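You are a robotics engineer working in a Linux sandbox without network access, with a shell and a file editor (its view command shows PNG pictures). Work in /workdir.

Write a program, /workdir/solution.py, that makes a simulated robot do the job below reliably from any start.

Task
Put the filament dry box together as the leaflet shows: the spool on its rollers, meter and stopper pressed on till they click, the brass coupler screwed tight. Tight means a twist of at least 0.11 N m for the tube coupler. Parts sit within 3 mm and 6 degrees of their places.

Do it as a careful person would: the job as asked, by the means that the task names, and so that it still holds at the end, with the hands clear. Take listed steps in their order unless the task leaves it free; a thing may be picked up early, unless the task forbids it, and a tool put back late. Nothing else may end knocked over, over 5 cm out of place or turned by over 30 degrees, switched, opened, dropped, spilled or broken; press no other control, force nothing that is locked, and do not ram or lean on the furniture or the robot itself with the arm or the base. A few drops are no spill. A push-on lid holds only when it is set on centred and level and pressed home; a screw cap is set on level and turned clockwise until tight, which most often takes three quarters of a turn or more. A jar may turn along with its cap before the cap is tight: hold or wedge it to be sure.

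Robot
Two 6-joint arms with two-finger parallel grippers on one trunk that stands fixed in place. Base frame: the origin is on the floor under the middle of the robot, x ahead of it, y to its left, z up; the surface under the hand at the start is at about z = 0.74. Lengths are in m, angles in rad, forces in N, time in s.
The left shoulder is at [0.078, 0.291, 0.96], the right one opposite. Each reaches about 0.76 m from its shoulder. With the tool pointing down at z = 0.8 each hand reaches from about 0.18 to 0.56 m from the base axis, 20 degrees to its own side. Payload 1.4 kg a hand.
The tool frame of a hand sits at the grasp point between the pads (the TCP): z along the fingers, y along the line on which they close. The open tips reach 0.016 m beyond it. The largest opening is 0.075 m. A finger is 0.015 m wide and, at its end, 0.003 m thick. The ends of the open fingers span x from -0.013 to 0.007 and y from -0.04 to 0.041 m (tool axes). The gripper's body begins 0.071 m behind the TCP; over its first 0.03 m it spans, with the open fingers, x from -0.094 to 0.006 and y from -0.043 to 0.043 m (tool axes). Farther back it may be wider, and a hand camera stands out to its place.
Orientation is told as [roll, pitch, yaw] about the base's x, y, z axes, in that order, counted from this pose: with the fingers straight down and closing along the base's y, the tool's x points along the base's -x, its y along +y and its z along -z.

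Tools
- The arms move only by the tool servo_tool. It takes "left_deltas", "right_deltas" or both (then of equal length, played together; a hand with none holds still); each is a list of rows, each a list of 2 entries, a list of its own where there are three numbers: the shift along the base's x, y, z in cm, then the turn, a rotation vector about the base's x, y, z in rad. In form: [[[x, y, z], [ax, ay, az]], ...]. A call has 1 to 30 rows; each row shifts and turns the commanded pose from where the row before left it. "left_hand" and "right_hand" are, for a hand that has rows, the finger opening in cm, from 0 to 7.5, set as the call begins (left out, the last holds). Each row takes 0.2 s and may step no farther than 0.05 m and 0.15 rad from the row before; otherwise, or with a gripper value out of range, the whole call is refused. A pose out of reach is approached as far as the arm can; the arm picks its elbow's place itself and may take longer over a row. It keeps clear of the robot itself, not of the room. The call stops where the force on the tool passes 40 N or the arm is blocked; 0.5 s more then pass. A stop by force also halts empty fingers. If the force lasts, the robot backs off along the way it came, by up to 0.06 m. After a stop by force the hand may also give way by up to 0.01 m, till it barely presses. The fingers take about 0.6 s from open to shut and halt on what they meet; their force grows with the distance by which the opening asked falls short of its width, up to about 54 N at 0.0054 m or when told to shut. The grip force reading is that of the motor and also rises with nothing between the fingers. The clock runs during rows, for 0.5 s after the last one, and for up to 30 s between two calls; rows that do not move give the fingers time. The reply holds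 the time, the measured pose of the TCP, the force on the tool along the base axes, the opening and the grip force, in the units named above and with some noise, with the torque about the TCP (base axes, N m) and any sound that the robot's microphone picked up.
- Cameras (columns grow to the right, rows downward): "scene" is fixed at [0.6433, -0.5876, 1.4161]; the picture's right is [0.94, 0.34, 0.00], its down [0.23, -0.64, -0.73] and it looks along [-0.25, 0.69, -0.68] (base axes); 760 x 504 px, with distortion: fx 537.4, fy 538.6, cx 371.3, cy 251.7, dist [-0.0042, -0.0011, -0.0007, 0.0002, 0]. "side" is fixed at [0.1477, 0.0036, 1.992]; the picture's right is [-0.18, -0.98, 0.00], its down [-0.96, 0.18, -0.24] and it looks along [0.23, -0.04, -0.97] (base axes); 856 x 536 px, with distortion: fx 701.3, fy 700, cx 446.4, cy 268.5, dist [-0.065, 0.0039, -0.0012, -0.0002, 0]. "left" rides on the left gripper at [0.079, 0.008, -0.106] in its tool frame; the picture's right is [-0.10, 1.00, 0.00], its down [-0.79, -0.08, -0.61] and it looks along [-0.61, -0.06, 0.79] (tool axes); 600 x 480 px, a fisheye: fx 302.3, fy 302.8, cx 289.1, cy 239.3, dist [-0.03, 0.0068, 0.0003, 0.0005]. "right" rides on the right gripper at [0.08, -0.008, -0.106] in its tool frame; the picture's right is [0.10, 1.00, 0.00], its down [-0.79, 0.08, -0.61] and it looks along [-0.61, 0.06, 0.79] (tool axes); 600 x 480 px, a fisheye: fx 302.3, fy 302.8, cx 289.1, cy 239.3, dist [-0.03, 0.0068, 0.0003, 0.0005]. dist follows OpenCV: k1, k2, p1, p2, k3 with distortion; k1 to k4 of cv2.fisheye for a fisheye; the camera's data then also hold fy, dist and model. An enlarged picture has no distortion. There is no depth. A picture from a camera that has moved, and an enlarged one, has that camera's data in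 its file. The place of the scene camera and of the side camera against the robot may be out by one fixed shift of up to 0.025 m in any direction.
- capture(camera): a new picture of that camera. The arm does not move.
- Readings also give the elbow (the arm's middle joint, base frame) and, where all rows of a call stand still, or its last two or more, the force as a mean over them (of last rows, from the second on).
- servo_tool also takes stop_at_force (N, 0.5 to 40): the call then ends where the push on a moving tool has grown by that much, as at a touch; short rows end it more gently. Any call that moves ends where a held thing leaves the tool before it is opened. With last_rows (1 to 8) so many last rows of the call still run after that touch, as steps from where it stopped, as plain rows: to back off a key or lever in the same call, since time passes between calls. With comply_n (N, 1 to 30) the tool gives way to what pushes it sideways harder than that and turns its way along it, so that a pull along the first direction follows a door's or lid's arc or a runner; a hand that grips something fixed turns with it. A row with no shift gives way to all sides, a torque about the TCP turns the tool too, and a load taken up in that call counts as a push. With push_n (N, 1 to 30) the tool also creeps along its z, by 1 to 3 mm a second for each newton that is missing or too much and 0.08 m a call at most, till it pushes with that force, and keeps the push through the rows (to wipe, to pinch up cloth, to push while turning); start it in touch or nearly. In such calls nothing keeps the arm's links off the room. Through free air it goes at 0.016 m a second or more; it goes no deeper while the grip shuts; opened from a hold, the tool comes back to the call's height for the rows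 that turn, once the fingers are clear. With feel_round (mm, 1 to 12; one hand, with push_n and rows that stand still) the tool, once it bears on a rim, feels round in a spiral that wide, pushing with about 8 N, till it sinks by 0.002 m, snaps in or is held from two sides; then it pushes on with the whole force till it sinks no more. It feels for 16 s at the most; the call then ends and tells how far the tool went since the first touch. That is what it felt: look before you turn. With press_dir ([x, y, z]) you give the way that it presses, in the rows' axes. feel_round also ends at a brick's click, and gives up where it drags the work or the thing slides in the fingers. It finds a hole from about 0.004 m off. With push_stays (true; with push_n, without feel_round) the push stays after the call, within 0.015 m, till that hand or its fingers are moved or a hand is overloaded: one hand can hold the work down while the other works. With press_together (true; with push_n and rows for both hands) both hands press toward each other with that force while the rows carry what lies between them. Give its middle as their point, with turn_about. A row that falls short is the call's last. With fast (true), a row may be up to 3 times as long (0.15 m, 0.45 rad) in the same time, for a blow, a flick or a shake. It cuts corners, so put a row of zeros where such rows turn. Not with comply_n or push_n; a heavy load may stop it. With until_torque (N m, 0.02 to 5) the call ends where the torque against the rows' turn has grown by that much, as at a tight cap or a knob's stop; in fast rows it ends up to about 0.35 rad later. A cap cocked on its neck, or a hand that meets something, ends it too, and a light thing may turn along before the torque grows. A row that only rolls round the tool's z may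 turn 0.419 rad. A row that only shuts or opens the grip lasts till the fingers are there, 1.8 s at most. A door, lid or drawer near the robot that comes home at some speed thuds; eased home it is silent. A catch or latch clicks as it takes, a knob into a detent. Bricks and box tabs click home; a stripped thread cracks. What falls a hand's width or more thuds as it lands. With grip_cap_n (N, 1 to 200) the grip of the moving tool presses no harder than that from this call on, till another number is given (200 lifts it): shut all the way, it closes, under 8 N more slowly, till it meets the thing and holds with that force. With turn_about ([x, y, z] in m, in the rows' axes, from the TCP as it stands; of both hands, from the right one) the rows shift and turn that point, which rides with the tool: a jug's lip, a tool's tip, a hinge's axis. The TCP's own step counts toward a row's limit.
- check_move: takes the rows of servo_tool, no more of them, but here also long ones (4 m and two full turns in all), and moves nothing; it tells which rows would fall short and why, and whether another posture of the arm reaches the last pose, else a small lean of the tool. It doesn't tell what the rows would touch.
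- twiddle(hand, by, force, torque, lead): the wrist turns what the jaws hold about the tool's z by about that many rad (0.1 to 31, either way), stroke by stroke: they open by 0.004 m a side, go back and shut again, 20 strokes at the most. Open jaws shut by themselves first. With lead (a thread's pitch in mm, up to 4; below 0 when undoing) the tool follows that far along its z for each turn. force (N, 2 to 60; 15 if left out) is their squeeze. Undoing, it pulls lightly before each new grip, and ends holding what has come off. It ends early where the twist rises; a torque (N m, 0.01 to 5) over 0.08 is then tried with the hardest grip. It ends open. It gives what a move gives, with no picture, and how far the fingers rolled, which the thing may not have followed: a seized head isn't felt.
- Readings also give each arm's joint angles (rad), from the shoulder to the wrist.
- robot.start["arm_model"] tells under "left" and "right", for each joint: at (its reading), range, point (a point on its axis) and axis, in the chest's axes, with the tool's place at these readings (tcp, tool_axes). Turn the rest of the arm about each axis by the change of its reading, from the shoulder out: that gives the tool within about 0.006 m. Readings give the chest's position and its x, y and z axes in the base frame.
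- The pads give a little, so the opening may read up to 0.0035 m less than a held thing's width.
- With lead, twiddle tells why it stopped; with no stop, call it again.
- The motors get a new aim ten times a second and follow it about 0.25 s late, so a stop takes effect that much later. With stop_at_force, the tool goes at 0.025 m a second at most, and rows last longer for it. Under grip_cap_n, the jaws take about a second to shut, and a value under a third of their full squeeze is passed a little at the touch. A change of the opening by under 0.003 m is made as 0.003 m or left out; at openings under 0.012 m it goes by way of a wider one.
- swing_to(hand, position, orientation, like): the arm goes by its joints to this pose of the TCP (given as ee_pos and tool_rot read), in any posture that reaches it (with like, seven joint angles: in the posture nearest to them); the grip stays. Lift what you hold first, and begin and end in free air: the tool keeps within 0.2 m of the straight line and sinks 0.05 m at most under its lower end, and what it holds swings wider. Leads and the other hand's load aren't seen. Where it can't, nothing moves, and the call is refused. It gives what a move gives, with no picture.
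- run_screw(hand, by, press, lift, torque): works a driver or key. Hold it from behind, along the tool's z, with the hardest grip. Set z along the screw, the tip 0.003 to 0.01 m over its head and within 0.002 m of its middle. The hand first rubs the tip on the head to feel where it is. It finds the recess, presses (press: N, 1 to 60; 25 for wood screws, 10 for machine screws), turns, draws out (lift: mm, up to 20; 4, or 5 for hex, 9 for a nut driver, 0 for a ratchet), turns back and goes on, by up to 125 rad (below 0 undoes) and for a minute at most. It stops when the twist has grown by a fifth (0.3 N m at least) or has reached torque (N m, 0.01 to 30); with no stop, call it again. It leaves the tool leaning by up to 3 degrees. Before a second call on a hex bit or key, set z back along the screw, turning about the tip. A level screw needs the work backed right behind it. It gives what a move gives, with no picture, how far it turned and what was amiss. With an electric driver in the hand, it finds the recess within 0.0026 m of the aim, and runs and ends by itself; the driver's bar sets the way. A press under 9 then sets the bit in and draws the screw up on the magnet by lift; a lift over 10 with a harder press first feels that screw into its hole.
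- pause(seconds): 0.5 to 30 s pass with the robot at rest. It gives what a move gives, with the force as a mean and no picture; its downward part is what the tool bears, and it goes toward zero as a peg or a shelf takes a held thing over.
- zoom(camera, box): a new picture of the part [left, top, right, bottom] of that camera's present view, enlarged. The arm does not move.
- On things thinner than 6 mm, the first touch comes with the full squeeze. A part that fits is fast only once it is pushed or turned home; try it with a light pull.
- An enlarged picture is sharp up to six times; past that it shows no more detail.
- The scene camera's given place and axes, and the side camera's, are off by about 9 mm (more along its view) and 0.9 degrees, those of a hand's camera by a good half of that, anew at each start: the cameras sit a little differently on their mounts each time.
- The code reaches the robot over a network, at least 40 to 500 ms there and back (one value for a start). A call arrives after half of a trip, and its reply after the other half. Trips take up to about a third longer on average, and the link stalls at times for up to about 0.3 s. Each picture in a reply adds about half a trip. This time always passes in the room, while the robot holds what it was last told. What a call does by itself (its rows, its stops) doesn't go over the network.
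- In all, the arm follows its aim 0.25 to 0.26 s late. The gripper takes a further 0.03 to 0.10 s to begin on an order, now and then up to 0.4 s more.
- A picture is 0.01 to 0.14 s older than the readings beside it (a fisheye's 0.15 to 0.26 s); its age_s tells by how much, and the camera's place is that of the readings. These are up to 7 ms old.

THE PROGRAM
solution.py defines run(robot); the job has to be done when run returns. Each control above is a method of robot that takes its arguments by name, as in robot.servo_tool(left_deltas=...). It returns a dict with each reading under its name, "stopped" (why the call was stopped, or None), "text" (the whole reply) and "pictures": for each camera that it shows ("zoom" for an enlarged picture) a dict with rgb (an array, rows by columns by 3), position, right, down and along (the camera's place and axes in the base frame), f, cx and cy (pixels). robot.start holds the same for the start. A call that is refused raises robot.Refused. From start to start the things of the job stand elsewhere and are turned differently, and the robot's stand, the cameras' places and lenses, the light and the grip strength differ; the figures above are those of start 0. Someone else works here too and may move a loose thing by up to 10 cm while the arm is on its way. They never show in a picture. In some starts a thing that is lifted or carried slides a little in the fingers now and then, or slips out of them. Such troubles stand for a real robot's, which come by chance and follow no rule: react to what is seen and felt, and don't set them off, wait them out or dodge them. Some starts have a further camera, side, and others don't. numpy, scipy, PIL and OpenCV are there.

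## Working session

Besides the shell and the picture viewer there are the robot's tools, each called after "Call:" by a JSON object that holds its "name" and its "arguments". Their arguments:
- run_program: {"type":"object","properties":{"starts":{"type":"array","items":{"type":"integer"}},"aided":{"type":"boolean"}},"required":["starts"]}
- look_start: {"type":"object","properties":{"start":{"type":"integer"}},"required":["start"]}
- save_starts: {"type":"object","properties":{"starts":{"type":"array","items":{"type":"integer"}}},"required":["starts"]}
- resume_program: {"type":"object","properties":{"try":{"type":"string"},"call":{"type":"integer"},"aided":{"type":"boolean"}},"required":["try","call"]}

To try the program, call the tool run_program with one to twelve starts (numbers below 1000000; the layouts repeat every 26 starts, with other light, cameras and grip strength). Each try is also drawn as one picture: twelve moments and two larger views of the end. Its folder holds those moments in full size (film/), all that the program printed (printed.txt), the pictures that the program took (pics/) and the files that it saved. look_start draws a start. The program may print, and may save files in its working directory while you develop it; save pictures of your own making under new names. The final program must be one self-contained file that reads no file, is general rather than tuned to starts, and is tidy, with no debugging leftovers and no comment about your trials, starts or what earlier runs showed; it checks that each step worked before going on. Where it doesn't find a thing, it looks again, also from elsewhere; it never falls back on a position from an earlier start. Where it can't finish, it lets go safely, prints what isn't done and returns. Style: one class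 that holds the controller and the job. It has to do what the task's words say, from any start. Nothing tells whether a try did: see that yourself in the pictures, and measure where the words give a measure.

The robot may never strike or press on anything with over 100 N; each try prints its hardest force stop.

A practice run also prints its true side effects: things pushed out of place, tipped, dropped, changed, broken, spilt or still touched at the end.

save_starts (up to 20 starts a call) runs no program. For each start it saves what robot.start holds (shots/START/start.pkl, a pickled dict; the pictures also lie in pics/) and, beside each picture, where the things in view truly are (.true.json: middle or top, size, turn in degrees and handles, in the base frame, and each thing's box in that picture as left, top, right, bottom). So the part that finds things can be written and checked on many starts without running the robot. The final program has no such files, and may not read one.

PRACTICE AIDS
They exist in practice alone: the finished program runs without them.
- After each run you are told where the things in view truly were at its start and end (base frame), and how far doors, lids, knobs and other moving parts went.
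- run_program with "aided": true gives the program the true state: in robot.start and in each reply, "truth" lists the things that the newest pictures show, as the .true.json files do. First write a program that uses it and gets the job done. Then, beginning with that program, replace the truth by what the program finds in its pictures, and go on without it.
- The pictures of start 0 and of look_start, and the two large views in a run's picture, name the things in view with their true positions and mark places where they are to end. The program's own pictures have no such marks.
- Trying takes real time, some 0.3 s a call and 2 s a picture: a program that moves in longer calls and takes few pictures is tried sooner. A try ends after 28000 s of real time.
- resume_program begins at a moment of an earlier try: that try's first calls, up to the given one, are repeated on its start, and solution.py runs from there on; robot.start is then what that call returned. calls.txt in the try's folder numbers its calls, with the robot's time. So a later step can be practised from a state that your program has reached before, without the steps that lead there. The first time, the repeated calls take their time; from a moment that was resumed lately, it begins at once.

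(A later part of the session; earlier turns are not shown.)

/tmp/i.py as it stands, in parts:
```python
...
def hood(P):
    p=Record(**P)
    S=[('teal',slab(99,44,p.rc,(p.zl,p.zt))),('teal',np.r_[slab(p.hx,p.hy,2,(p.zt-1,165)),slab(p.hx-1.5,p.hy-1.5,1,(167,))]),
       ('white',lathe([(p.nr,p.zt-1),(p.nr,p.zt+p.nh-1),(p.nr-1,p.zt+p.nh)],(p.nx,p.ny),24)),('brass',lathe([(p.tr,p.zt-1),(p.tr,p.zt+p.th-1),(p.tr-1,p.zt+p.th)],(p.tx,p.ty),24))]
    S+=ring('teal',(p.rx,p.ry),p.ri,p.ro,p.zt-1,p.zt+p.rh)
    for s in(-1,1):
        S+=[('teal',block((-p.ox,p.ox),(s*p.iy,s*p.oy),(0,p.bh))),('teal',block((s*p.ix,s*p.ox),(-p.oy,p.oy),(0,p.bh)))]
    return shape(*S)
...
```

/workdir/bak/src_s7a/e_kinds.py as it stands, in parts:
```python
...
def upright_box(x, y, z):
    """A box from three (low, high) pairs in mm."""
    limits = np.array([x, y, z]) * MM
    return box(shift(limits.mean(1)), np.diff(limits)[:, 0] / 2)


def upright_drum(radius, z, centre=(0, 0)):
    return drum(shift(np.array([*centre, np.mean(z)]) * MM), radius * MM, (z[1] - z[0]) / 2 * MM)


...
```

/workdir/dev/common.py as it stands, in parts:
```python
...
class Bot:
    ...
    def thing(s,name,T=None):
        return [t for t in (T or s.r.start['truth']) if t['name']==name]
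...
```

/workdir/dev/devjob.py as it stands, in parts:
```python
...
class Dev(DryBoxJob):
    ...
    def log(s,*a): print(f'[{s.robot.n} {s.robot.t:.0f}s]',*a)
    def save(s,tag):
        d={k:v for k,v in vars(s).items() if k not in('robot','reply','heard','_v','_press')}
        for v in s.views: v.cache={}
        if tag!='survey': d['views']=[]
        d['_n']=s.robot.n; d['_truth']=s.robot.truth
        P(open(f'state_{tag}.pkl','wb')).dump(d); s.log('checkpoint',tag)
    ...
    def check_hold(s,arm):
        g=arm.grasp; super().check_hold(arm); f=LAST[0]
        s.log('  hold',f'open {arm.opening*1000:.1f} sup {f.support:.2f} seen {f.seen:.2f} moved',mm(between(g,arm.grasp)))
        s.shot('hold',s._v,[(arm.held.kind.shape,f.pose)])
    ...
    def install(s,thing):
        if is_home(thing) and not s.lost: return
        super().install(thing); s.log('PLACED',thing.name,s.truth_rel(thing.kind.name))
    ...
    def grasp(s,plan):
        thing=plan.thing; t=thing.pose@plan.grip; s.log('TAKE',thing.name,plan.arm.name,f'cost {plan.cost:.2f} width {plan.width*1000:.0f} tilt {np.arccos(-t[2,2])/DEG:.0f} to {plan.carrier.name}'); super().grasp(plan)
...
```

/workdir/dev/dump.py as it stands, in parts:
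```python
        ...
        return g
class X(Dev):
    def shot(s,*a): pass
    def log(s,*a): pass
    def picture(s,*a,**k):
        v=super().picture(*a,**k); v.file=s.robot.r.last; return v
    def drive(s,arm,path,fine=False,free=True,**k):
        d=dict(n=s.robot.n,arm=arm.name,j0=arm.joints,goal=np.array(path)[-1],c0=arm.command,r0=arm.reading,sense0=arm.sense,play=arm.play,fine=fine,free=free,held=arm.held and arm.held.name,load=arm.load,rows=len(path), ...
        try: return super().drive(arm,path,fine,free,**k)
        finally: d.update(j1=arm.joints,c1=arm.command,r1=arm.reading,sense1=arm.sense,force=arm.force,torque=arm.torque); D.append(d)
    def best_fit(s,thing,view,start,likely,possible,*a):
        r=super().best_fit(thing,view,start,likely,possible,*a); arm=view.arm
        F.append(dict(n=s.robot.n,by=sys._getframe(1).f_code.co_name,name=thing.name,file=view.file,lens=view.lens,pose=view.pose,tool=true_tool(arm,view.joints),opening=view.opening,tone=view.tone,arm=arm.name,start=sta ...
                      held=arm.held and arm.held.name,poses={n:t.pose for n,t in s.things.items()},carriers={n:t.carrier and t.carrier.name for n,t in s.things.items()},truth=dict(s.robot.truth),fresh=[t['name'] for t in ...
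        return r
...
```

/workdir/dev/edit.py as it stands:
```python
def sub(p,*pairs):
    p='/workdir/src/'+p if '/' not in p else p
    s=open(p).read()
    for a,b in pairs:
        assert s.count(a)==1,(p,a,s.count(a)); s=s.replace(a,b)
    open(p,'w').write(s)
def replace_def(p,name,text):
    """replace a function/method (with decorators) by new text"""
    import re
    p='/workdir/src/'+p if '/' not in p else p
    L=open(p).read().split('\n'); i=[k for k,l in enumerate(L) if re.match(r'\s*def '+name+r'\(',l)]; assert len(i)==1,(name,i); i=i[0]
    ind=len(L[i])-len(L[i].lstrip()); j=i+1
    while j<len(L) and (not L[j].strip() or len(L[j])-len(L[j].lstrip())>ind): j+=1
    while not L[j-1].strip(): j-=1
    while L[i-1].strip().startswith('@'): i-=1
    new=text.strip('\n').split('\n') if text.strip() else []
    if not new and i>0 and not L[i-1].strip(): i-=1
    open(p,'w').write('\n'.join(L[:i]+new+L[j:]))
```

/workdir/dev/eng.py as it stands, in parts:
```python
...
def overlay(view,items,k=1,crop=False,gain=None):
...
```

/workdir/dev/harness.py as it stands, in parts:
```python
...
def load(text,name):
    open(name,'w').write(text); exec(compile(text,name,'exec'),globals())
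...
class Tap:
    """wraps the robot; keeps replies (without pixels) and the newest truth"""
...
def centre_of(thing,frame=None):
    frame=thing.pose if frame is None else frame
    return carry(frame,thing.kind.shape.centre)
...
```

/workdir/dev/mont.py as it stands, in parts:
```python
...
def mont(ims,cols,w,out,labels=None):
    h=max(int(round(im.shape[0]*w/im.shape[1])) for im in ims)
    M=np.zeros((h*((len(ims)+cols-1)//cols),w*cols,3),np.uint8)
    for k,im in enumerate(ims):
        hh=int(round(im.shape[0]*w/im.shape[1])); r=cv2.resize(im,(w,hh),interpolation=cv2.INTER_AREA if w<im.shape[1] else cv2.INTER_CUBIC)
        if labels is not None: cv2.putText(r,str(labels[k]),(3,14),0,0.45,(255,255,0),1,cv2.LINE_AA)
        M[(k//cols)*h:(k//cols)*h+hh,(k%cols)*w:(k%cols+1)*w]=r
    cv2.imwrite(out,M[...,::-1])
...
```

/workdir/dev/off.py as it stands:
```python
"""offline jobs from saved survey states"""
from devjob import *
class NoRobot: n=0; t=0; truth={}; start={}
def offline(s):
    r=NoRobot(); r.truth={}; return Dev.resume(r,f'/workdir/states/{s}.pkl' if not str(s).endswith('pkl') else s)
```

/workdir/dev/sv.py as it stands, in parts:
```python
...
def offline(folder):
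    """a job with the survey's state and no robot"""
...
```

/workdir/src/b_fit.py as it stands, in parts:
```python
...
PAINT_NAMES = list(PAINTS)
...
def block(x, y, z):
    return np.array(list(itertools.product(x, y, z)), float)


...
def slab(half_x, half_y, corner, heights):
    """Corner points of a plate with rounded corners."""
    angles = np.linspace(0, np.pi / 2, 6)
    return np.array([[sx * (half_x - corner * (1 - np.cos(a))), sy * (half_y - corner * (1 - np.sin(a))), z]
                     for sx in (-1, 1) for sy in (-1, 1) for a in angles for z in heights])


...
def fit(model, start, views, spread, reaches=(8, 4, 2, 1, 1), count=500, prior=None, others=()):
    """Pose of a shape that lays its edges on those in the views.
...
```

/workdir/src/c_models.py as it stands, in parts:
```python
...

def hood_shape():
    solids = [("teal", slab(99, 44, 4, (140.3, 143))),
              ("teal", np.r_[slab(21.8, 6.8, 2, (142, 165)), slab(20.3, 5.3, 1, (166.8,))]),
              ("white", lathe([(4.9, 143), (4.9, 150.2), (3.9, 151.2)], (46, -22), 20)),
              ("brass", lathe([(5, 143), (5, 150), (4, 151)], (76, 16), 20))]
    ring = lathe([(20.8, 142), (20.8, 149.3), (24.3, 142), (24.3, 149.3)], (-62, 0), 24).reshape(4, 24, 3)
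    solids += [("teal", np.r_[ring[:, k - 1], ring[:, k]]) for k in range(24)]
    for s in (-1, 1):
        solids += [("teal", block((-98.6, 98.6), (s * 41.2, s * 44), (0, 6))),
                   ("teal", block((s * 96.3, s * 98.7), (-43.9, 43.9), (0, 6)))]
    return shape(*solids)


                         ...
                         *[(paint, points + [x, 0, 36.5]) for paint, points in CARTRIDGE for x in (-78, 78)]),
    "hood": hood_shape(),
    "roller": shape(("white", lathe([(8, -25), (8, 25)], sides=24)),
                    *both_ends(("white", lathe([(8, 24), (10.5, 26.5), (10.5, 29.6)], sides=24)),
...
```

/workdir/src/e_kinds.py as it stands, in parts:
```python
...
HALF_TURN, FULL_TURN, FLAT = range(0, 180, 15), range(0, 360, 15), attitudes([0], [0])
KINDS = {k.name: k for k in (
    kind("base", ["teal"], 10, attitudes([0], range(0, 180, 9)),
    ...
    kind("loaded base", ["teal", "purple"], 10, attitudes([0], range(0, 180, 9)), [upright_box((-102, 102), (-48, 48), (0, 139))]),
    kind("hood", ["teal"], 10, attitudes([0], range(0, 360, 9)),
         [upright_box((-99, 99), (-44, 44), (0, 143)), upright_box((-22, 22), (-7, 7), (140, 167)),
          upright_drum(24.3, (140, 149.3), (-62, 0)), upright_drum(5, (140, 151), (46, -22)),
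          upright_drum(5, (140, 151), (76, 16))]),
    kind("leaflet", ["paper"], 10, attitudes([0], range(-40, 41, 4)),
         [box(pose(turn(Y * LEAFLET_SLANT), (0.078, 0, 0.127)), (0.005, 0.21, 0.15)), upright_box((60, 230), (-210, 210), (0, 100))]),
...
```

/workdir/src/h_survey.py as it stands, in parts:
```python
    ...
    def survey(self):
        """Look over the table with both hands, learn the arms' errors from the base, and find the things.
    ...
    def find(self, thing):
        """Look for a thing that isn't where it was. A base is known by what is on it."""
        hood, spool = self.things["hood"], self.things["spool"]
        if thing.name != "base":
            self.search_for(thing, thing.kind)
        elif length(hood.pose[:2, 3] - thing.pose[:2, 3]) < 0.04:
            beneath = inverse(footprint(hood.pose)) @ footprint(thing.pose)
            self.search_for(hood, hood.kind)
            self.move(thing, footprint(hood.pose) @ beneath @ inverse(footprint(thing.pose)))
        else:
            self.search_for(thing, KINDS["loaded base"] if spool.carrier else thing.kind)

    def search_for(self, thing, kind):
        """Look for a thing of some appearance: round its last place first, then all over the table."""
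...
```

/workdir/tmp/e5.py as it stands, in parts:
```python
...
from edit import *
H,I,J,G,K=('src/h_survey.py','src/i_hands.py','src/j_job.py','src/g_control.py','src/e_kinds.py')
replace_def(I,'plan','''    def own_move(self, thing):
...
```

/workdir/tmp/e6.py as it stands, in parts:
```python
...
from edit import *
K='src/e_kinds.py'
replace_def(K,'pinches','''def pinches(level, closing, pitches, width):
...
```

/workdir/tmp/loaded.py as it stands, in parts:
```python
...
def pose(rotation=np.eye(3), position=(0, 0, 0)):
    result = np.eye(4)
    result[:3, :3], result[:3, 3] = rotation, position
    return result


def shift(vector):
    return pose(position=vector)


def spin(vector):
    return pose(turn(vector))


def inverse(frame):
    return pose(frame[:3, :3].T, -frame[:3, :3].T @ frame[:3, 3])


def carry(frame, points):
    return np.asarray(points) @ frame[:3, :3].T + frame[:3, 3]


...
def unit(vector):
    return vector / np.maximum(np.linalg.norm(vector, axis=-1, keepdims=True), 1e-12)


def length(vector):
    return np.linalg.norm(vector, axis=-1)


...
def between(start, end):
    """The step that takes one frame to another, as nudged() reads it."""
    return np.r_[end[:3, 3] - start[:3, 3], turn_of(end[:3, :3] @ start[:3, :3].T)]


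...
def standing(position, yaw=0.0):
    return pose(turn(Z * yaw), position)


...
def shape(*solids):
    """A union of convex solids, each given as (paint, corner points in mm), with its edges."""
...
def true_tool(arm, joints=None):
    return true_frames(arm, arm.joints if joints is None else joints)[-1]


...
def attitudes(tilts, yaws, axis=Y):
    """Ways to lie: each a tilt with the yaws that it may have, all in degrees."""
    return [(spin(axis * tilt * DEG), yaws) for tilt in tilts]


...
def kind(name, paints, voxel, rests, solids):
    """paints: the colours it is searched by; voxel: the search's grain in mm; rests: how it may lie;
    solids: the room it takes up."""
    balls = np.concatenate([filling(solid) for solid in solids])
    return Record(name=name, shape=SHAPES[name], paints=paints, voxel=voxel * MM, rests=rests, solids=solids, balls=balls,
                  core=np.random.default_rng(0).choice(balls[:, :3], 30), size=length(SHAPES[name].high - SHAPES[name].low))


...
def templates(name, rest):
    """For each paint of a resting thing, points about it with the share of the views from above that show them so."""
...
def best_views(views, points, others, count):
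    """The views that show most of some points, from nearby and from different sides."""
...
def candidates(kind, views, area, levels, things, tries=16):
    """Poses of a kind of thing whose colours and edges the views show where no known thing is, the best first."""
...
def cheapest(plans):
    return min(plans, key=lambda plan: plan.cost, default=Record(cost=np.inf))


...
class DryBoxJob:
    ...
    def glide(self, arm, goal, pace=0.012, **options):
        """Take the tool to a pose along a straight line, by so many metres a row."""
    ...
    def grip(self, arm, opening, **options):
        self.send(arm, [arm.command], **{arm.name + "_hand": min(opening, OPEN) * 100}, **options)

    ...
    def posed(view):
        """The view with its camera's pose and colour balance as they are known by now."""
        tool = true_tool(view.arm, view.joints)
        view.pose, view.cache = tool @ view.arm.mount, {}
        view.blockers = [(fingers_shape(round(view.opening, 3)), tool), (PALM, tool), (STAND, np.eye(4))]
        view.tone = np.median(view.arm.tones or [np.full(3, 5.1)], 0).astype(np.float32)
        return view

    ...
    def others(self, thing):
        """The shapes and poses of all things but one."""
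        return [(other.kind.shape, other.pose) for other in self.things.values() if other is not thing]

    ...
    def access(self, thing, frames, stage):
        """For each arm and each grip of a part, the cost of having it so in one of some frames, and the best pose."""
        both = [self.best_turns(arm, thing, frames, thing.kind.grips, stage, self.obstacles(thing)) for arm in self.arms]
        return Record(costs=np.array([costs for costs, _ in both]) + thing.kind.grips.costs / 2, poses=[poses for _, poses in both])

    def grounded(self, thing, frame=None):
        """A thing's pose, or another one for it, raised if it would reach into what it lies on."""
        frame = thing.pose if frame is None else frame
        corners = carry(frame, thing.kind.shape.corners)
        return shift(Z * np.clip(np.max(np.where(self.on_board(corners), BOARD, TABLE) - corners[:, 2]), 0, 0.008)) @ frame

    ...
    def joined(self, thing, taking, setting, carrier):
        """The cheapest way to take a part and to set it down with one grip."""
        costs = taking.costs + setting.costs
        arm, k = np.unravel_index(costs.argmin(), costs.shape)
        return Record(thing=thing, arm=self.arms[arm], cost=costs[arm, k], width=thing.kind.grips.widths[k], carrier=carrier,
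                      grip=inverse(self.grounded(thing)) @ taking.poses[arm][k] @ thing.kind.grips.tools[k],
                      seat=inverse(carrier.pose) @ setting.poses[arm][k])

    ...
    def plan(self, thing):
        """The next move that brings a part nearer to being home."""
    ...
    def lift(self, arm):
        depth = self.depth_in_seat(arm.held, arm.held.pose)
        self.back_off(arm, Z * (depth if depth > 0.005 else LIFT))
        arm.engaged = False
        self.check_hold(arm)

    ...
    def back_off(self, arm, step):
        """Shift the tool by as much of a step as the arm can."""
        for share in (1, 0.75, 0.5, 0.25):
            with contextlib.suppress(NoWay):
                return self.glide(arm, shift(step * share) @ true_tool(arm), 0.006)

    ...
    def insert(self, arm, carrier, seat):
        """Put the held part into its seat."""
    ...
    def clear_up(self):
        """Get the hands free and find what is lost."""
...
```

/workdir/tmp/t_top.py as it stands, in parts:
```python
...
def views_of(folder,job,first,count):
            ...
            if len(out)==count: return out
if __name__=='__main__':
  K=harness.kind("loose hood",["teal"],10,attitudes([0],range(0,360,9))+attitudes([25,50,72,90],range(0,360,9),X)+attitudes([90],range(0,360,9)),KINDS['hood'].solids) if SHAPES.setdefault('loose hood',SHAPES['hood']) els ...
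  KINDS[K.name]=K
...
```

```bash
cd /workdir && cat src/b_fit.py | sed -n 1,215p
```

```text
# ---------------------------------------------------------------- colours

# Each paint as ranges of log(red / green), log(blue / green) and log(brightness / the wood's).
PAINTS = {
    "teal": ((-9, -0.30), (-0.35, 0.17), (-9, 9)),
    "red": ((0.6, 9), (-0.6, 0.4), (-9, 9)),
    "blue": ((-9, -0.04), (0.08, 9), (-9, 9)),
    "purple": ((0.12, 9), (0.05, 9), (-9, 9)),
    "brass": ((-9, 0.75), (-9, -0.48), (-9, 9)),
    "white": ((-0.05, 0.17), (-0.24, 0.1), (-1.7, 9)),
    "grey": ((-0.06, 0.2), (-0.3, 0.08), (-3, 0.25)),
    "granule": ((0.18, 0.6), (-0.8, -0.24), (-1.9, 0.1)),
    "black": ((-0.2, 0.42), (-0.6, 0.2), (-9, -0.8)),
    "display": ((-0.12, 0.09), (-0.33, -0.08), (-1.3, 9)),
    "card": ((0.18, 0.45), (-0.55, -0.2), (-1.7, 0.1)),
    "finger": ((-0.2, 0.2), (-0.33, 0.2), (-9, -0.35)),
    "paper": ((-0.05, 0.16), (-0.22, 0.1), (-0.6, 9)),
    "pale": ((0.08, 0.225), (-0.46, -0.22), (-0.5, 9)),
    "any": ((-9, 9), (-9, 9), (-9, 9)),
    "lit brass": ((-0.1, 0.75), (-9, -0.52), (-9, 9)),
    "lit white": ((-0.05, 0.15), (-0.13, 0.1), (0.03, 9)),
    "lit grey": ((-0.06, 0.15), (-0.125, 0.08), (-0.7, 0.2)),
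    "lit granule": ((0.18, 0.6), (-0.8, -0.24), (-1.3, 0.1)),
    "lit card": ((0.18, 0.45), (-0.55, -0.2), (-1.2, 0.1)),
    "lit display": ((-0.12, 0.08), (-0.3, -0.08), (-0.6, 9)),
}
PAINT_NAMES = list(PAINTS)
PAINT_RANGES = np.array(list(PAINTS.values()), np.float32)
WOOD_CHROMA = np.array([0.17, -0.31])


def wood_tone(rgb):
    """Log colour of the table's wood in a picture: the white balance and brightness reference."""
    tones = np.log(rgb[::4, ::4].reshape(-1, 3) + 4.0)
    red, blue = tones[:, 0] - tones[:, 1], tones[:, 2] - tones[:, 1]
    wood = tones[(red > 0.03) & (red < 0.36) & (blue < -0.14) & (blue > -0.55)]
    if len(wood) < 300:
        return None
    wood = wood[wood[:, 1] >= np.median(wood[:, 1])]
    green = np.median(wood[:, 1])
    red, blue = np.median(wood[:, [0, 2]] - wood[:, [1]], 0) - WOOD_CHROMA
    return np.array([green + red, green, green + blue], np.float32)


def likeness(tones, paint):
    """How well balanced log colours match a paint (an index into PAINTS), from 0 to 1."""
    features = np.stack([tones[..., 0] - tones[..., 1], tones[..., 2] - tones[..., 1], tones[..., 1]], -1)
    ranges = PAINT_RANGES[paint]
    inside = np.minimum(features - ranges[..., 0], ranges[..., 1] - features) / np.float32([0.06, 0.06, 0.3])
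    return np.clip(0.5 + inside, 0, 1).min(-1)


def blurred(view, sigma):
    sigma = 0.7 * 1.5 ** max(0, round(np.log(sigma / 0.7) / np.log(1.5)))
    if sigma not in view.cache:
        view.cache[sigma] = cv2.GaussianBlur(view.rgb.astype(np.float32), (0, 0), sigma)
    return view.cache[sigma]


def brightness(view, frame, patches):
    """How bright a view shows each of some patches, given as points in a frame."""
    pixels = project(view.lens, carry(inverse(view.pose) @ frame, patches))
    return cv2.remap(view.rgb, pixels.astype(np.float32), None, cv2.INTER_LINEAR).mean((1, 2)) + 1


# ---------------------------------------------------------------- shapes

def block(x, y, z):
    return np.array(list(itertools.product(x, y, z)), float)


def lathe(profile, centre=(0, 0), sides=36):
    """Corner points of a body of revolution about z, from (radius, height) pairs."""
    angles = np.arange(sides) * 2 * np.pi / sides
    return np.array([[centre[0] + r * np.cos(a), centre[1] + r * np.sin(a), z] for r, z in profile for a in angles])


def slab(half_x, half_y, corner, heights):
    """Corner points of a plate with rounded corners."""
    angles = np.linspace(0, np.pi / 2, 6)
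    return np.array([[sx * (half_x - corner * (1 - np.cos(a))), sy * (half_y - corner * (1 - np.sin(a))), z]
                     for sx in (-1, 1) for sy in (-1, 1) for a in angles for z in heights])


def shape(*solids):
    """A union of convex solids, each given as (paint, corner points in mm), with its edges."""
    corners, ends, sides, planes, paints = [], [], [], [], []
    for paint, points in solids:
        hull = ConvexHull(points * MM)
        _, first, face = np.unique(np.round(hull.equations, 6) + 0.0, axis=0, return_index=True, return_inverse=True)
        face = face.ravel()
        for i, k in itertools.product(range(len(face)), range(3)):
            j = hull.neighbors[i, k]
            if face[i] < face[j]:
                ends.append(np.delete(hull.simplices[i], k) + sum(map(len, corners)))
                sides.append(hull.equations[[i, j], :3])
        corners.append(points * MM)
        planes.append(hull.equations[first])
        paints.append(PAINT_NAMES.index(paint))
    corners, sides = np.concatenate(corners), np.array(sides)
    low, high = corners.min(0), corners.max(0)
    return Record(corners=corners, ends=np.array(ends), sides=sides, planes=planes, paints=paints, low=low, high=high,
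                  sharp=(sides[:, 0] * sides[:, 1]).sum(1) < np.cos(24 * DEG), centre=(low + high) / 2)


def cast(model, origin, directions):
    """Distance, paint and normal of what rays meet first on a shape (inf and -1 for a miss)."""
    count = len(directions)
    nearest, paints, normals = np.full(count, np.inf), np.full(count, -1), np.zeros((count, 3))
    for planes, paint in zip(model.planes, model.paints):
        slope = directions @ planes[:, :3].T
        slope[np.abs(slope) < 1e-9] = 1e-9
        reach = -(planes[:, :3] @ origin + planes[:, 3]) / slope
        entries = np.where(slope < 0, reach, -np.inf)
        face = entries.argmax(1)
        entry = entries[np.arange(count), face]
        hit = (entry > 0) & (entry < np.minimum(np.where(slope > 0, reach, np.inf).min(1), nearest))
        nearest[hit], paints[hit], normals[hit] = entry[hit], paint, planes[face[hit], :3]
    return nearest, paints, normals


def first_hits(eye, rays, others):
    """Distance along each ray to the nearest of the (shape, pose) pairs."""
    depths = np.full(len(rays), np.inf)
    for model, frame in others:
        middle, radius = carry(frame, model.centre) - eye, length(model.high - model.low) / 2
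        near = np.flatnonzero(rays @ middle > np.sqrt(max(middle @ middle - radius ** 2, 0)) - (length(middle) < radius))
        if len(near):
            depths[near] = np.minimum(depths[near], cast(model, carry(inverse(frame), eye), rays[near] @ frame[:3, :3])[0])
    return depths


def hidden(eye, points, others):
    """Which points lie behind, or just in front of, one of the (shape, pose) pairs."""
    return first_hits(eye, unit(points - eye), others) < length(points - eye) + MM


def in_picture(view, points, border=3):
    local = carry(inverse(view.pose), points)
    pixels = project(view.lens, local)
    height, width = view.rgb.shape[:2]
    inside = (local[:, 2] > 0.02) & (pixels > border).all(1) & (pixels < [width - border, height - border]).all(1)
    if view.lens.get("model") == "fisheye":
        inside &= unit(local)[:, 2] > np.cos(60 * DEG)
    return inside


def visible_edges(model, frame, view, grain, count, others=()):
    """Points along the edges of a shape that a view should show, with the paints on their two sides."""
    eye = carry(inverse(frame), view.pose[:3, 3])
    start, end = model.corners[model.ends[:, 0]], model.corners[model.ends[:, 1]]
    facing = ((eye - start)[:, None] * model.sides).sum(2) > 0
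    chosen = np.flatnonzero((facing[:, 0] != facing[:, 1]) | (facing[:, 0] & model.sharp))
    spans = length(np.cross(end - start, unit(start - eye)))[chosen]
    marks = (np.arange(count) + 0.5) / count * spans.sum()
    slot = np.searchsorted(np.cumsum(spans), marks)
    edge, share = chosen[slot], (1 - (np.cumsum(spans)[slot] - marks) / spans[slot])[:, None]
    points = start[edge] * (1 - share) + end[edge] * share
    along = unit(end - start)[edge]
    across = unit(np.cross(along, points - eye))
    rays = unit(np.concatenate([points - grain * across, points + grain * across, points]) - eye)
    depth, paint, normal = (a.reshape(3, count, *a.shape[1:]) for a in cast(model, eye, rays))
    keep = (depth[2] > length(points - eye) - 0.4 * MM) & in_picture(view, carry(frame, points))
    keep &= (paint[0] != paint[1]) | ((paint[0] >= 0) & ((normal[0] * normal[1]).sum(1) < np.cos(30 * DEG)))
    for side in (-1, 1):
        rest = np.flatnonzero(keep)
        beside = carry(frame, points[rest] + side * (grain + MM) * across[rest])
        keep[rest] = ~hidden(view.pose[:3, 3], beside, [*view.blockers, *others])
    rise = (normal[1] - normal[0]) @ frame[2, :3]
    return Record(points=points[keep], along=along[keep], across=across[keep], paint=paint[:2, keep], rise=rise[keep],
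                  edge=edge[keep], share=share[keep])


def match_edges(edges, frame, view, reach):
    """For each edge point, the offset across the edge (pixels) of the best matching edge in the picture."""
    to_lens = inverse(view.pose) @ frame
    pixels = project(view.lens, carry(to_lens, edges.points))
    along = unit(project(view.lens, carry(to_lens, edges.points + 1e-4 * edges.along)) - pixels)
    sideways = (project(view.lens, carry(to_lens, edges.points + 1e-4 * edges.across)) - pixels) / 1e-4
    normal = unit(sideways - along * (sideways * along).sum(1, keepdims=True))
    scale = np.median((sideways * normal).sum(1))
    step = max(0.8, reach * scale / 10)
    taps = np.arange(-13, 14) * step
    grid = (pixels[:, None, None] + taps[None, :, None, None] * normal[:, None, None]
            + np.array([-1.5, 0, 1.5])[None, None, :, None] * step * along[:, None, None])
    grid = grid.reshape(len(pixels), -1, 2).astype(np.float32)
    strip = cv2.remap(blurred(view, 0.8 * step), grid, None, cv2.INTER_LINEAR, borderMode=cv2.BORDER_REPLICATE)
    strip = strip.reshape(len(pixels), len(taps), 3, 3).mean(2)
    tones = np.log(strip + 4) - view.tone
    slope = strip[:, 2:] - strip[:, :-2]
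    steep = length(slope)
    contrast = steep[:, 2:-2] / (length(strip[:, 3:-3]) + 30)
    score = contrast ** 2 / (contrast ** 2 + 0.05 ** 2)
    score *= (steep[:, 2:-2] >= steep[:, 1:-3]) & (steep[:, 2:-2] > steep[:, 3:-1])
    flanks = (tones[:, 1:-5], tones[:, 5:-1])
    for side in (0, 1):
        own, other = edges.paint[side][:, None], edges.paint[1 - side][:, None]
        score *= np.where(own >= 0, 0.1 + 0.9 * likeness(flanks[side], own), 1 - 0.7 * likeness(flanks[side], other))
    matt_crease = ((edges.paint[0] == edges.paint[1]) & (edges.paint[0] != PAINT_NAMES.index("brass")))[:, None]
    score *= np.where(matt_crease & (edges.rise[:, None] * np.sign(slope[:, 2:-2, 1]) < -0.25), 0.15, 1)
    best = (score * np.exp(-0.5 * (taps[3:-3] / max(reach * scale * 0.7, 2)) ** 2)).argmax(1)
    rows = np.arange(len(best))
    before, peak, after = (steep[rows, best + k] for k in (1, 2, 3))
    offset = taps[best + 3] + step * np.clip(0.5 * (before - after) / np.minimum(before - 2 * peak + after, -1e-6), -1, 1)
    return Record(pixels=pixels + offset[:, None] * normal, normal=normal, score=score[rows, best], scale=scale)


def edge_gaps(edges, matches, frame, view):
    """Distances (m, at the shape) between projected edge points and their matches."""
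    pixels = project(view.lens, carry(inverse(view.pose) @ frame, edges.points))
    return ((matches.pixels - pixels) * matches.normal).sum(1) / matches.scale


def distinct_length(matches, hits, grain=1.5 * MM):
```

```bash
cd /workdir && cat > tmp/t_top2.py <<'E'
import sys; sys.path[:0]=['/workdir/dev','/workdir/tmp']
from t_top import *
ims=[]; keep={}
for s,first in((55,395),(47,254)):
    f=f'/workdir/runs/034_start{s}'; job=offline(f+'/state_end.pkl'); hood=job.things['hood']
    V=views_of(f,job,first,18); t=job.robot.truth['hood'][0]; oth=job.others(hood)
    res=[]
    for sg in(-1,1):
        P0=standing(t['centre'],t['yaw']*DEG)@spin(X*sg*t['tilt']*DEG)@shift(-hood.kind.shape.centre)
        ch=best_views(V[:8],carry(P0,hood.kind.core),oth,4)
        r=harness._fit(hood.kind.shape,P0,ch,[.02]*3+[.12]*3,(16,10,6,3,2.5),160,others=oth); res.append((r.support,r,ch)); print(s,sg,round(r.support,2),mm(between(P0,r.pose)))
    _,r,ch=max(res,key=lambda x:x[0]); ims+=[overlay(v,[(hood.kind.shape,r.pose)],2,True) for v in ch]; keep[s]=r.pose
pickle.dump(keep,open('/workdir/tmp/toppled.pkl','wb'))
mont(ims,4,400,'/workdir/tmp/m.png',['']*len(ims))
E
python3 tmp/t_top2.py
```

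```text
Traceback (most recent call last):
  File "/workdir/tmp/t_top2.py", line 11, in <module>
    r=harness._fit(hood.kind.shape,P0,ch,[.02]*3+[.12]*3,(16,10,6,3,2.5),160,others=oth); res.append((r.support,r,ch)); print(s,sg,round(r.support,2),mm(between(P0,r.pose)))
      ^^^^^^^^^^^^
AttributeError: module 'harness' has no attribute '_fit'. Did you mean: 'fit'?
```

View /workdir/tmp/m.png

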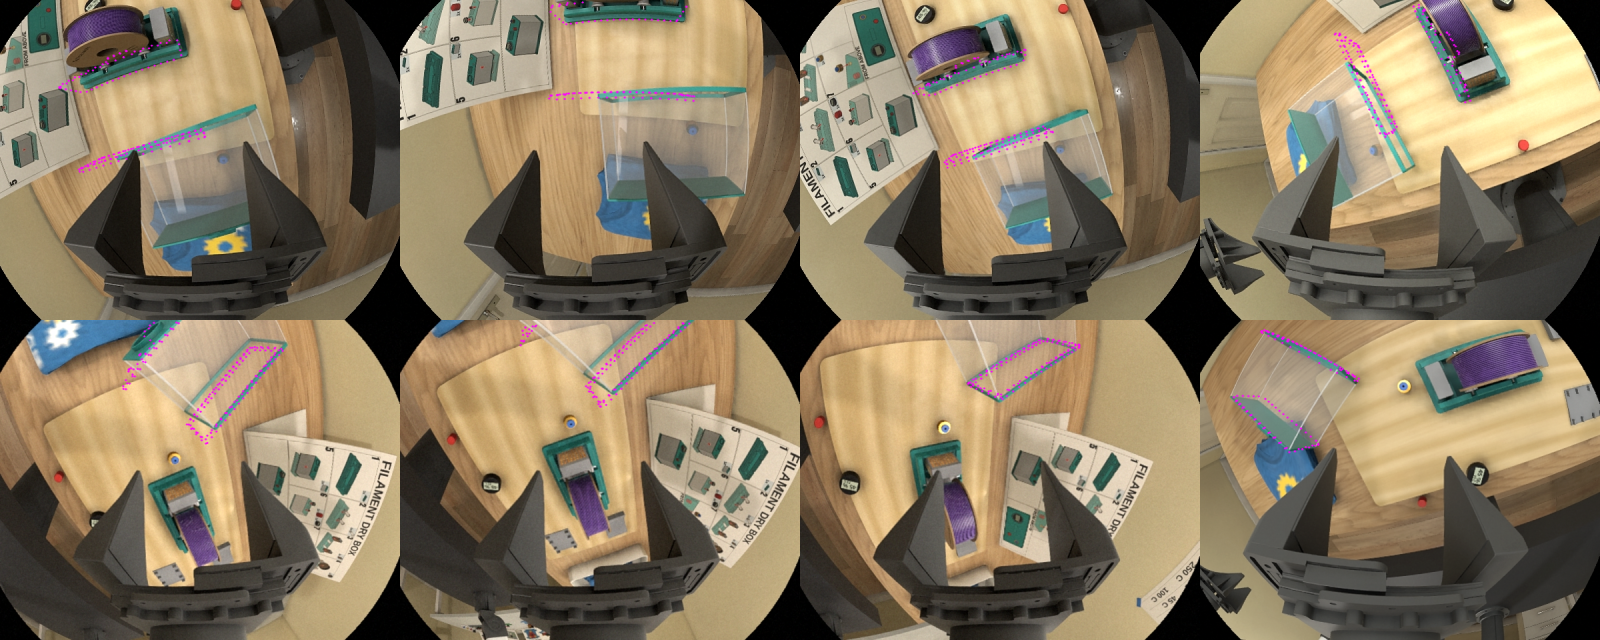

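```bash
cd /workdir && sed -i 's/harness\._fit/harness.fit/' tmp/t_top2.py && python3 tmp/t_top2.py; sed -n 215,253p src/b_fit.py
```

```text
55 -1 0.09 [-13.5 -12.3  15.3  11.3 -58.8  23.2]
55 1 0.31 [-11.2   7.6  -0.3   9.5 -37.3  35.6]
47 -1 0.2 [ -4.6  -3.   -0.6 -38.5  41.7  10. ]
47 1 0.06 [  0.5 -11.9  -4.4 -58.9  -5.7  -5. ]
def distinct_length(matches, hits, grain=1.5 * MM):
    """The length of the edges in a picture that were hit, each stretch of them counted once."""
    order = np.argsort(-hits)
    _, first = np.unique(np.round(matches.pixels[order] / matches.scale / grain), axis=0, return_index=True)
    return hits[order[first]].sum() * grain


def fit(model, start, views, spread, reaches=(8, 4, 2, 1, 1), count=500, prior=None, others=()):
    """Pose of a shape that lays its edges on those in the views.

    spread is the uncertainty of the prior pose (start, unless given) as six standard deviations or as a covariance;
    reaches are the search widths in mm. The result's support is the share of the expected edges that was found.
    """
    prior = start if prior is None else prior
    spread = np.asarray(spread, float)
    stiffness = np.diag(spread ** -2) if spread.ndim == 1 else np.linalg.inv(spread)
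    frame, found, normal = start, [], stiffness
    for reach in np.array(reaches) * MM:
        found, independent = [], 60 * min(1.0, MM / reach)
        for view in views:
            pixel = length(carry(frame, model.centre) - view.pose[:3, 3]) / view.lens["f"]
            edges = visible_edges(model, frame, view, max(1.3 * pixel, 0.12 * reach, 0.3 * MM), count, others)
            if len(edges.points) >= 8:
                found.append((edges, match_edges(edges, frame, view, reach), view, max(0.2 * reach, 0.5 * pixel)))
        for _ in range(4):
            normal, pull = stiffness.copy(), stiffness @ between(frame, prior)
            for edges, matches, view, sigma in found:
                gaps = edge_gaps(edges, matches, frame, view)
                slopes = np.stack([gaps - edge_gaps(edges, matches, nudged(frame, 1e-5 * e), view) for e in np.eye(6)], 1) / 1e-5
                weight = matches.score / (1 + (gaps / (1.5 * sigma)) ** 2) / sigma ** 2 * independent / count
                normal += slopes.T @ (slopes * weight[:, None])
                pull += slopes.T @ (gaps * weight)
            frame = nudged(frame, np.linalg.solve(normal, pull))
    hits = [m.score * (np.abs(edge_gaps(e, m, frame, v)) < max(2 * sigma, 0.5 * MM)) for e, m, v, sigma in found]
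    explained = sum(distinct_length(matches, each) for (_, matches, _, _), each in zip(found, hits))
    hits = np.concatenate(hits) if hits else np.zeros(0)
    return Record(pose=frame, support=hits.sum() / (len(hits) + 0.04 * count), seen=len(hits) / count, explained=explained,
                  found=found)
```

View /workdir/tmp/m.png

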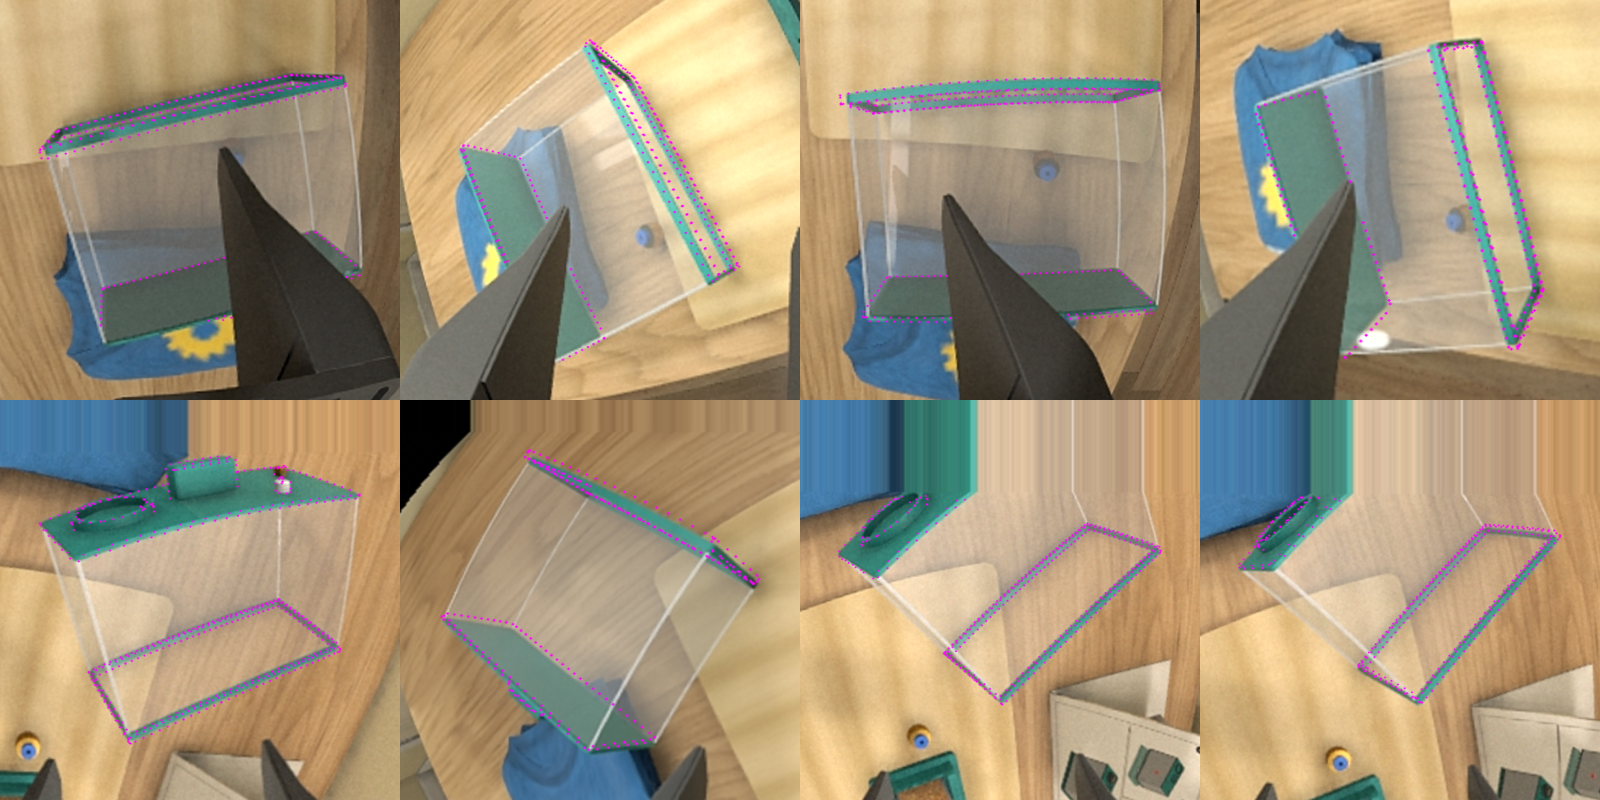

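```bash
cd /workdir && cp src/b_fit.py tmp/b_fit.bak && python3 - <<'E'
import sys; sys.path.insert(0,'dev')
from edit import sub
sub('src/b_fit.py',('''    "red": ((0.6''','''    "veiled teal": ((-9, -0.08), (-0.4, 0.1), (-9, 9)),
    "red": ((0.6'''))
E
cat > tmp/t_top3.py <<'E'
import sys; sys.path[:0]=['/workdir/dev','/workdir/tmp']
from t_top import *
import copy
true=pickle.load(open('/workdir/tmp/toppled.pkl','rb'))
if not os.path.exists('/workdir/tmp/topviews.pkl'):
    D={}
    for s,first in((55,395),(47,254)):
        f=f'/workdir/runs/034_start{s}'; job=offline(f+'/state_end.pkl'); D[s]=[(v.rgb,v.arm.name,v.joints,v.opening) for v in views_of(f,job,first,18)]
    pickle.dump(D,open('/workdir/tmp/topviews.pkl','wb'))
D=pickle.load(open('/workdir/tmp/topviews.pkl','rb'))
def load_case(s):
    job=offline(f'/workdir/runs/034_start{s}/state_end.pkl'); A={a.name:a for a in job.arms}
    return job,[job.posed(Record(rgb=r,lens=A[a].lens,arm=A[a],joints=q,opening=o)) for r,a,q,o in D[s]]
if __name__=='__main__':
  S=copy.copy(SHAPES['hood']); vt=PAINT_NAMES.index('veiled teal'); S.paints=[vt if p==0 else p for p in S.paints]
  SHAPES['loose hood']=SHAPES['hood']
  K=harness.kind("loose hood",["veiled teal"],10,attitudes(range(0,105,8),range(0,360,9),X)+attitudes([10,20,30],range(0,360,9)),KINDS['hood'].solids); KINDS[K.name]=K
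  for k in range(len(K.rests)): templates(K.name,k)
  K.shape=S
  for s,place in((55,[.439,.223]),(47,[.468,.146])):
    job,V=load_case(s); hood=job.things['hood']; place=np.array(place); rest=[t for t in job.things.values() if t is not hood]
    for M in(SHAPES['hood'],S):
        r=harness.fit(M,true[s],best_views(V[:8],carry(true[s],K.core),job.others(hood),4),[.01]*3+[.05]*3,(10,6,3,2.5),160,others=job.others(hood)); print('from true',round(r.support,2))
    for radius,n in((0.14,4),(0.24,8),(1,18)):
        area=np.clip([place-radius,place+radius],*WORK_AREA)
        c=harness.candidates(K,V[:n],area,np.array([TABLE+.003]),rest)
        print(s,radius,[(round(g.score,2),round(g.support,2),round(length(centre_of(hood,g.pose)-centre_of(hood,true[s]))*1000),round(np.arccos(g.pose[2,2])/DEG)) for g in c[:4]])
E
python3 tmp/t_top3.py | grep -v "^    cand" 
```

```text
from true 0.39
from true 0.49
55 0.14 [(np.float64(0.96), np.float32(0.67), 2, 77), (np.float64(0.76), np.float32(0.49), 29, 77), (np.float64(0.66), np.float32(0.44), 34, 77), (np.float64(0.34), np.float32(0.15), 142, 90)]
55 0.24 [(np.float64(0.81), np.float32(0.48), 1, 77), (np.float64(0.55), np.float32(0.27), 41, 76), (np.float64(0.55), np.float32(0.25), 51, 64), (np.float64(0.31), np.float32(0.09), 17, 53)]
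55 1 [(np.float64(1.04), np.float32(0.7), 2, 77), (np.float64(1.01), np.float32(0.69), 2, 77), (np.float64(0.53), np.float32(0.25), 74, 76), (np.float64(0.46), np.float32(0.19), 9, 52)]
from true 0.21
from true 0.28
47 0.14 [(np.float64(0.43), np.float32(0.28), 11, 76), (np.float64(0.31), np.float32(0.08), 57, 114), (np.float64(0.2), np.float32(0.05), 40, 102), (np.float64(0.18), np.float32(0.05), 71, 80)]
47 0.24 [(np.float64(0.58), np.float32(0.27), 5, 75), (np.float64(0.49), np.float32(0.25), 31, 74), (np.float64(0.47), np.float32(0.22), 62, 75), (np.float64(0.41), np.float32(0.14), 107, 78)]
47 1 [(np.float64(0.67), np.float32(0.31), 5, 75), (np.float64(0.59), np.float32(0.3), 4, 75), (np.float64(0.52), np.float32(0.24), 28, 75), (np.float64(0.45), np.float32(0.11), 107, 74)]
```

```bash
cd /workdir && cat > tmp/t_top4.py <<'E'
import sys; sys.path[:0]=['/workdir/dev','/workdir/tmp']
from t_top3 import *
for s in (55,47):
    job=offline(f'/workdir/runs/034_start{s}/state_end.pkl'); hood=job.things['hood']; hood.pose=true[s]; job.lost=[]; job.unseen=[]
    for a in job.arms: a.mishaps=[]
    print(s,'z axis',hood.pose[:3,2].round(2).tolist(),'handle',mm(carry(hood.pose,Z*.153)))
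    t=job.access(hood,[job.grounded(hood)],'take'); print(t.costs.reshape(2,4,-1)[:,:2])
    t0=time.time()
    try:
        p=job.plan(hood); T=hood.pose@p.grip; print(p.arm.name,p.cost,p.carrier.name,'tilt',np.arccos(-T[2,2])/DEG,mm((p.carrier.pose@p.seat)[:3,3]),time.time()-t0)
    except Trouble as e: print(e)
E
python3 tmp/t_top4.py
```

```text
55 z axis [-0.14, 0.96, 0.23] handle [403.2 390.1 830.1]
[[[inf inf inf inf inf inf inf inf inf inf inf inf inf inf inf inf inf inf inf 0.9 0.3]
  [0.2 0.3 0.4 0.5 0.7 inf inf inf inf inf inf inf inf inf inf inf inf inf inf inf inf]]

 [[inf inf inf inf inf inf inf inf inf inf inf inf inf inf inf inf inf inf inf inf inf]
  [inf inf inf inf inf inf inf inf inf inf inf inf inf inf inf inf inf inf inf inf inf]]]
left 4.64872637895531 board tilt 36.779538890348235 [315.1 185.6 746.9] 4.8744797706604
47 z axis [-0.51, 0.82, 0.25] handle [509.1 272.8 823.8]
[[[1.4 1.4 1.4 1.5 1.8 inf inf inf inf inf inf inf inf inf inf inf inf inf inf inf inf]
  [inf inf inf inf inf inf inf inf inf inf inf inf inf 3.5 1.9 0.8 0.6 0.5 0.4 0.3 0.2]]

 [[inf inf inf inf inf inf inf inf inf inf inf inf inf inf inf inf inf inf inf inf inf]
  [inf inf inf inf inf inf inf inf inf inf inf inf inf inf inf inf inf inf inf inf inf]]]
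left 3.675826911861601 board tilt 35.71421094066286 [387.8 121.1 745.7] 3.532259225845337
```

```bash
cd /workdir && cp tmp/b_fit.bak src/b_fit.py && rm -rf bak/src_034b && python3 - <<'E'
import sys; sys.path.insert(0,'dev')
from edit import sub
sub('src/b_fit.py',('''    "red": ((0.6''','''    "green": ((-9, -0.08), (-0.4, 0.1), (-9, 9)),      # teal, also through the hood's clear wall
    "red": ((0.6'''))
sub('src/c_models.py',('''def hood_shape():
    solids = [("teal", slab(99, 44, 4, (140.3, 143))),
              ("teal", np.r_''','''def hood_shape(teal):
    solids = [(teal, slab(99, 44, 4, (140.3, 143))),
              (teal, np.r_'''),
('''[("teal", np.r_[ring''','''[(teal, np.r_[ring'''),
('''[("teal", block((-98.6''','''[(teal, block((-98.6'''),
('''("teal", block((s * 96.3''','''(teal, block((s * 96.3'''),
('''    "hood": hood_shape(),
''','''    "hood": hood_shape("teal"),
    "fallen hood": hood_shape("green"),
'''))
sub('src/e_kinds.py',('''    kind("hood", ["teal"], 10, attitudes([0], range(0, 360, 9)),
         [upright_box((-99, 99), (-44, 44), (0, 143)), upright_box((-22, 22), (-7, 7), (140, 167)),
          upright_drum(24.3, (140, 149.3), (-62, 0)), upright_drum(5, (140, 151), (46, -22)),
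          upright_drum(5, (140, 151), (76, 16))]),
''','''    kind("hood", ["teal"], 10, attitudes([0], range(0, 360, 9)), HOOD),
    kind("fallen hood", ["green"], 10, attitudes(range(0, 105, 8), range(0, 360, 9), X) + attitudes([10, 20, 30], range(0, 360, 9)), HOOD),
'''),
('''KINDS = {k.name''','''HOOD = [upright_box((-99, 99), (-44, 44), (0, 143)), upright_box((-22, 22), (-7, 7), (140, 167)),
        upright_drum(24.3, (140, 149.3), (-62, 0)), upright_drum(5, (140, 151), (46, -22)), upright_drum(5, (140, 151), (76, 16))]
KINDS = {k.name'''))
sub('src/h_survey.py',('''        if thing.name != "base":
            self.search_for(thing, thing.kind)
''','''        if thing.name != "base":
            self.search_for(thing, KINDS["fallen hood"] if thing is hood and hood.carrier is None else thing.kind)
'''))
E
cat > solution.py <<'E'
import sys; sys.path.insert(0,'/workdir/dev')
from devjob import *
class X(Dev):
    def topple(s):
        hood=s.things['hood']
        taking=s.access(hood,[s.grounded(hood)],'take'); out=[]
        for sg in(1,-1):
            F=shift(Z*0.06)@hood.pose@shift(Z*.153)@spin(harness.X*sg*35*DEG)@shift(-Z*.153)
            p=s.joined(hood,taking,s.access(hood,[F],'take'),s.board); p.F=F
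            away=-F[:3,2]@unit(s.things['base'].pose[:3,3]-hood.pose[:3,3]); p.cost-=3*away; out.append(p)
        p=cheapest(out); s.grasp(p); arm=p.arm; s.lift(arm); s.glide(arm,shift(Z*.04)@true_tool(arm))
        s.glide(arm,p.F@inverse(arm.grasp)); s.check_hold(arm)
        arm.held=None; arm.load=0; s.grip(arm,OPEN); s.back_off(arm,Z*.04); s.robot.pause(seconds=1); s.lost.append(hood); s.log('DROPPED')
    def assemble(s):
        s.survey(); s.clear_up(); s.topple(); s.install(s.things['hood'])
def run(robot):
    sys.stdout=open('log.txt','w',buffering=1)
    job=X(Tap(robot))
    try: job.run()
    except Exception: traceback.print_exc(file=sys.stdout)
    finally: job.robot.save(); job.save('end'); print('CPU',time.process_time())
E
sed -i 's/class X(Dev)/class T(Dev)/; s/job=X(/job=T(/' solution.py; cp solution.py bak/sol_topple.py; python3 -c "
import sys; sys.path.insert(0,'dev')
from devjob import *
print(KINDS['fallen hood'].size)"
```

```text
0.27344147454254264
```

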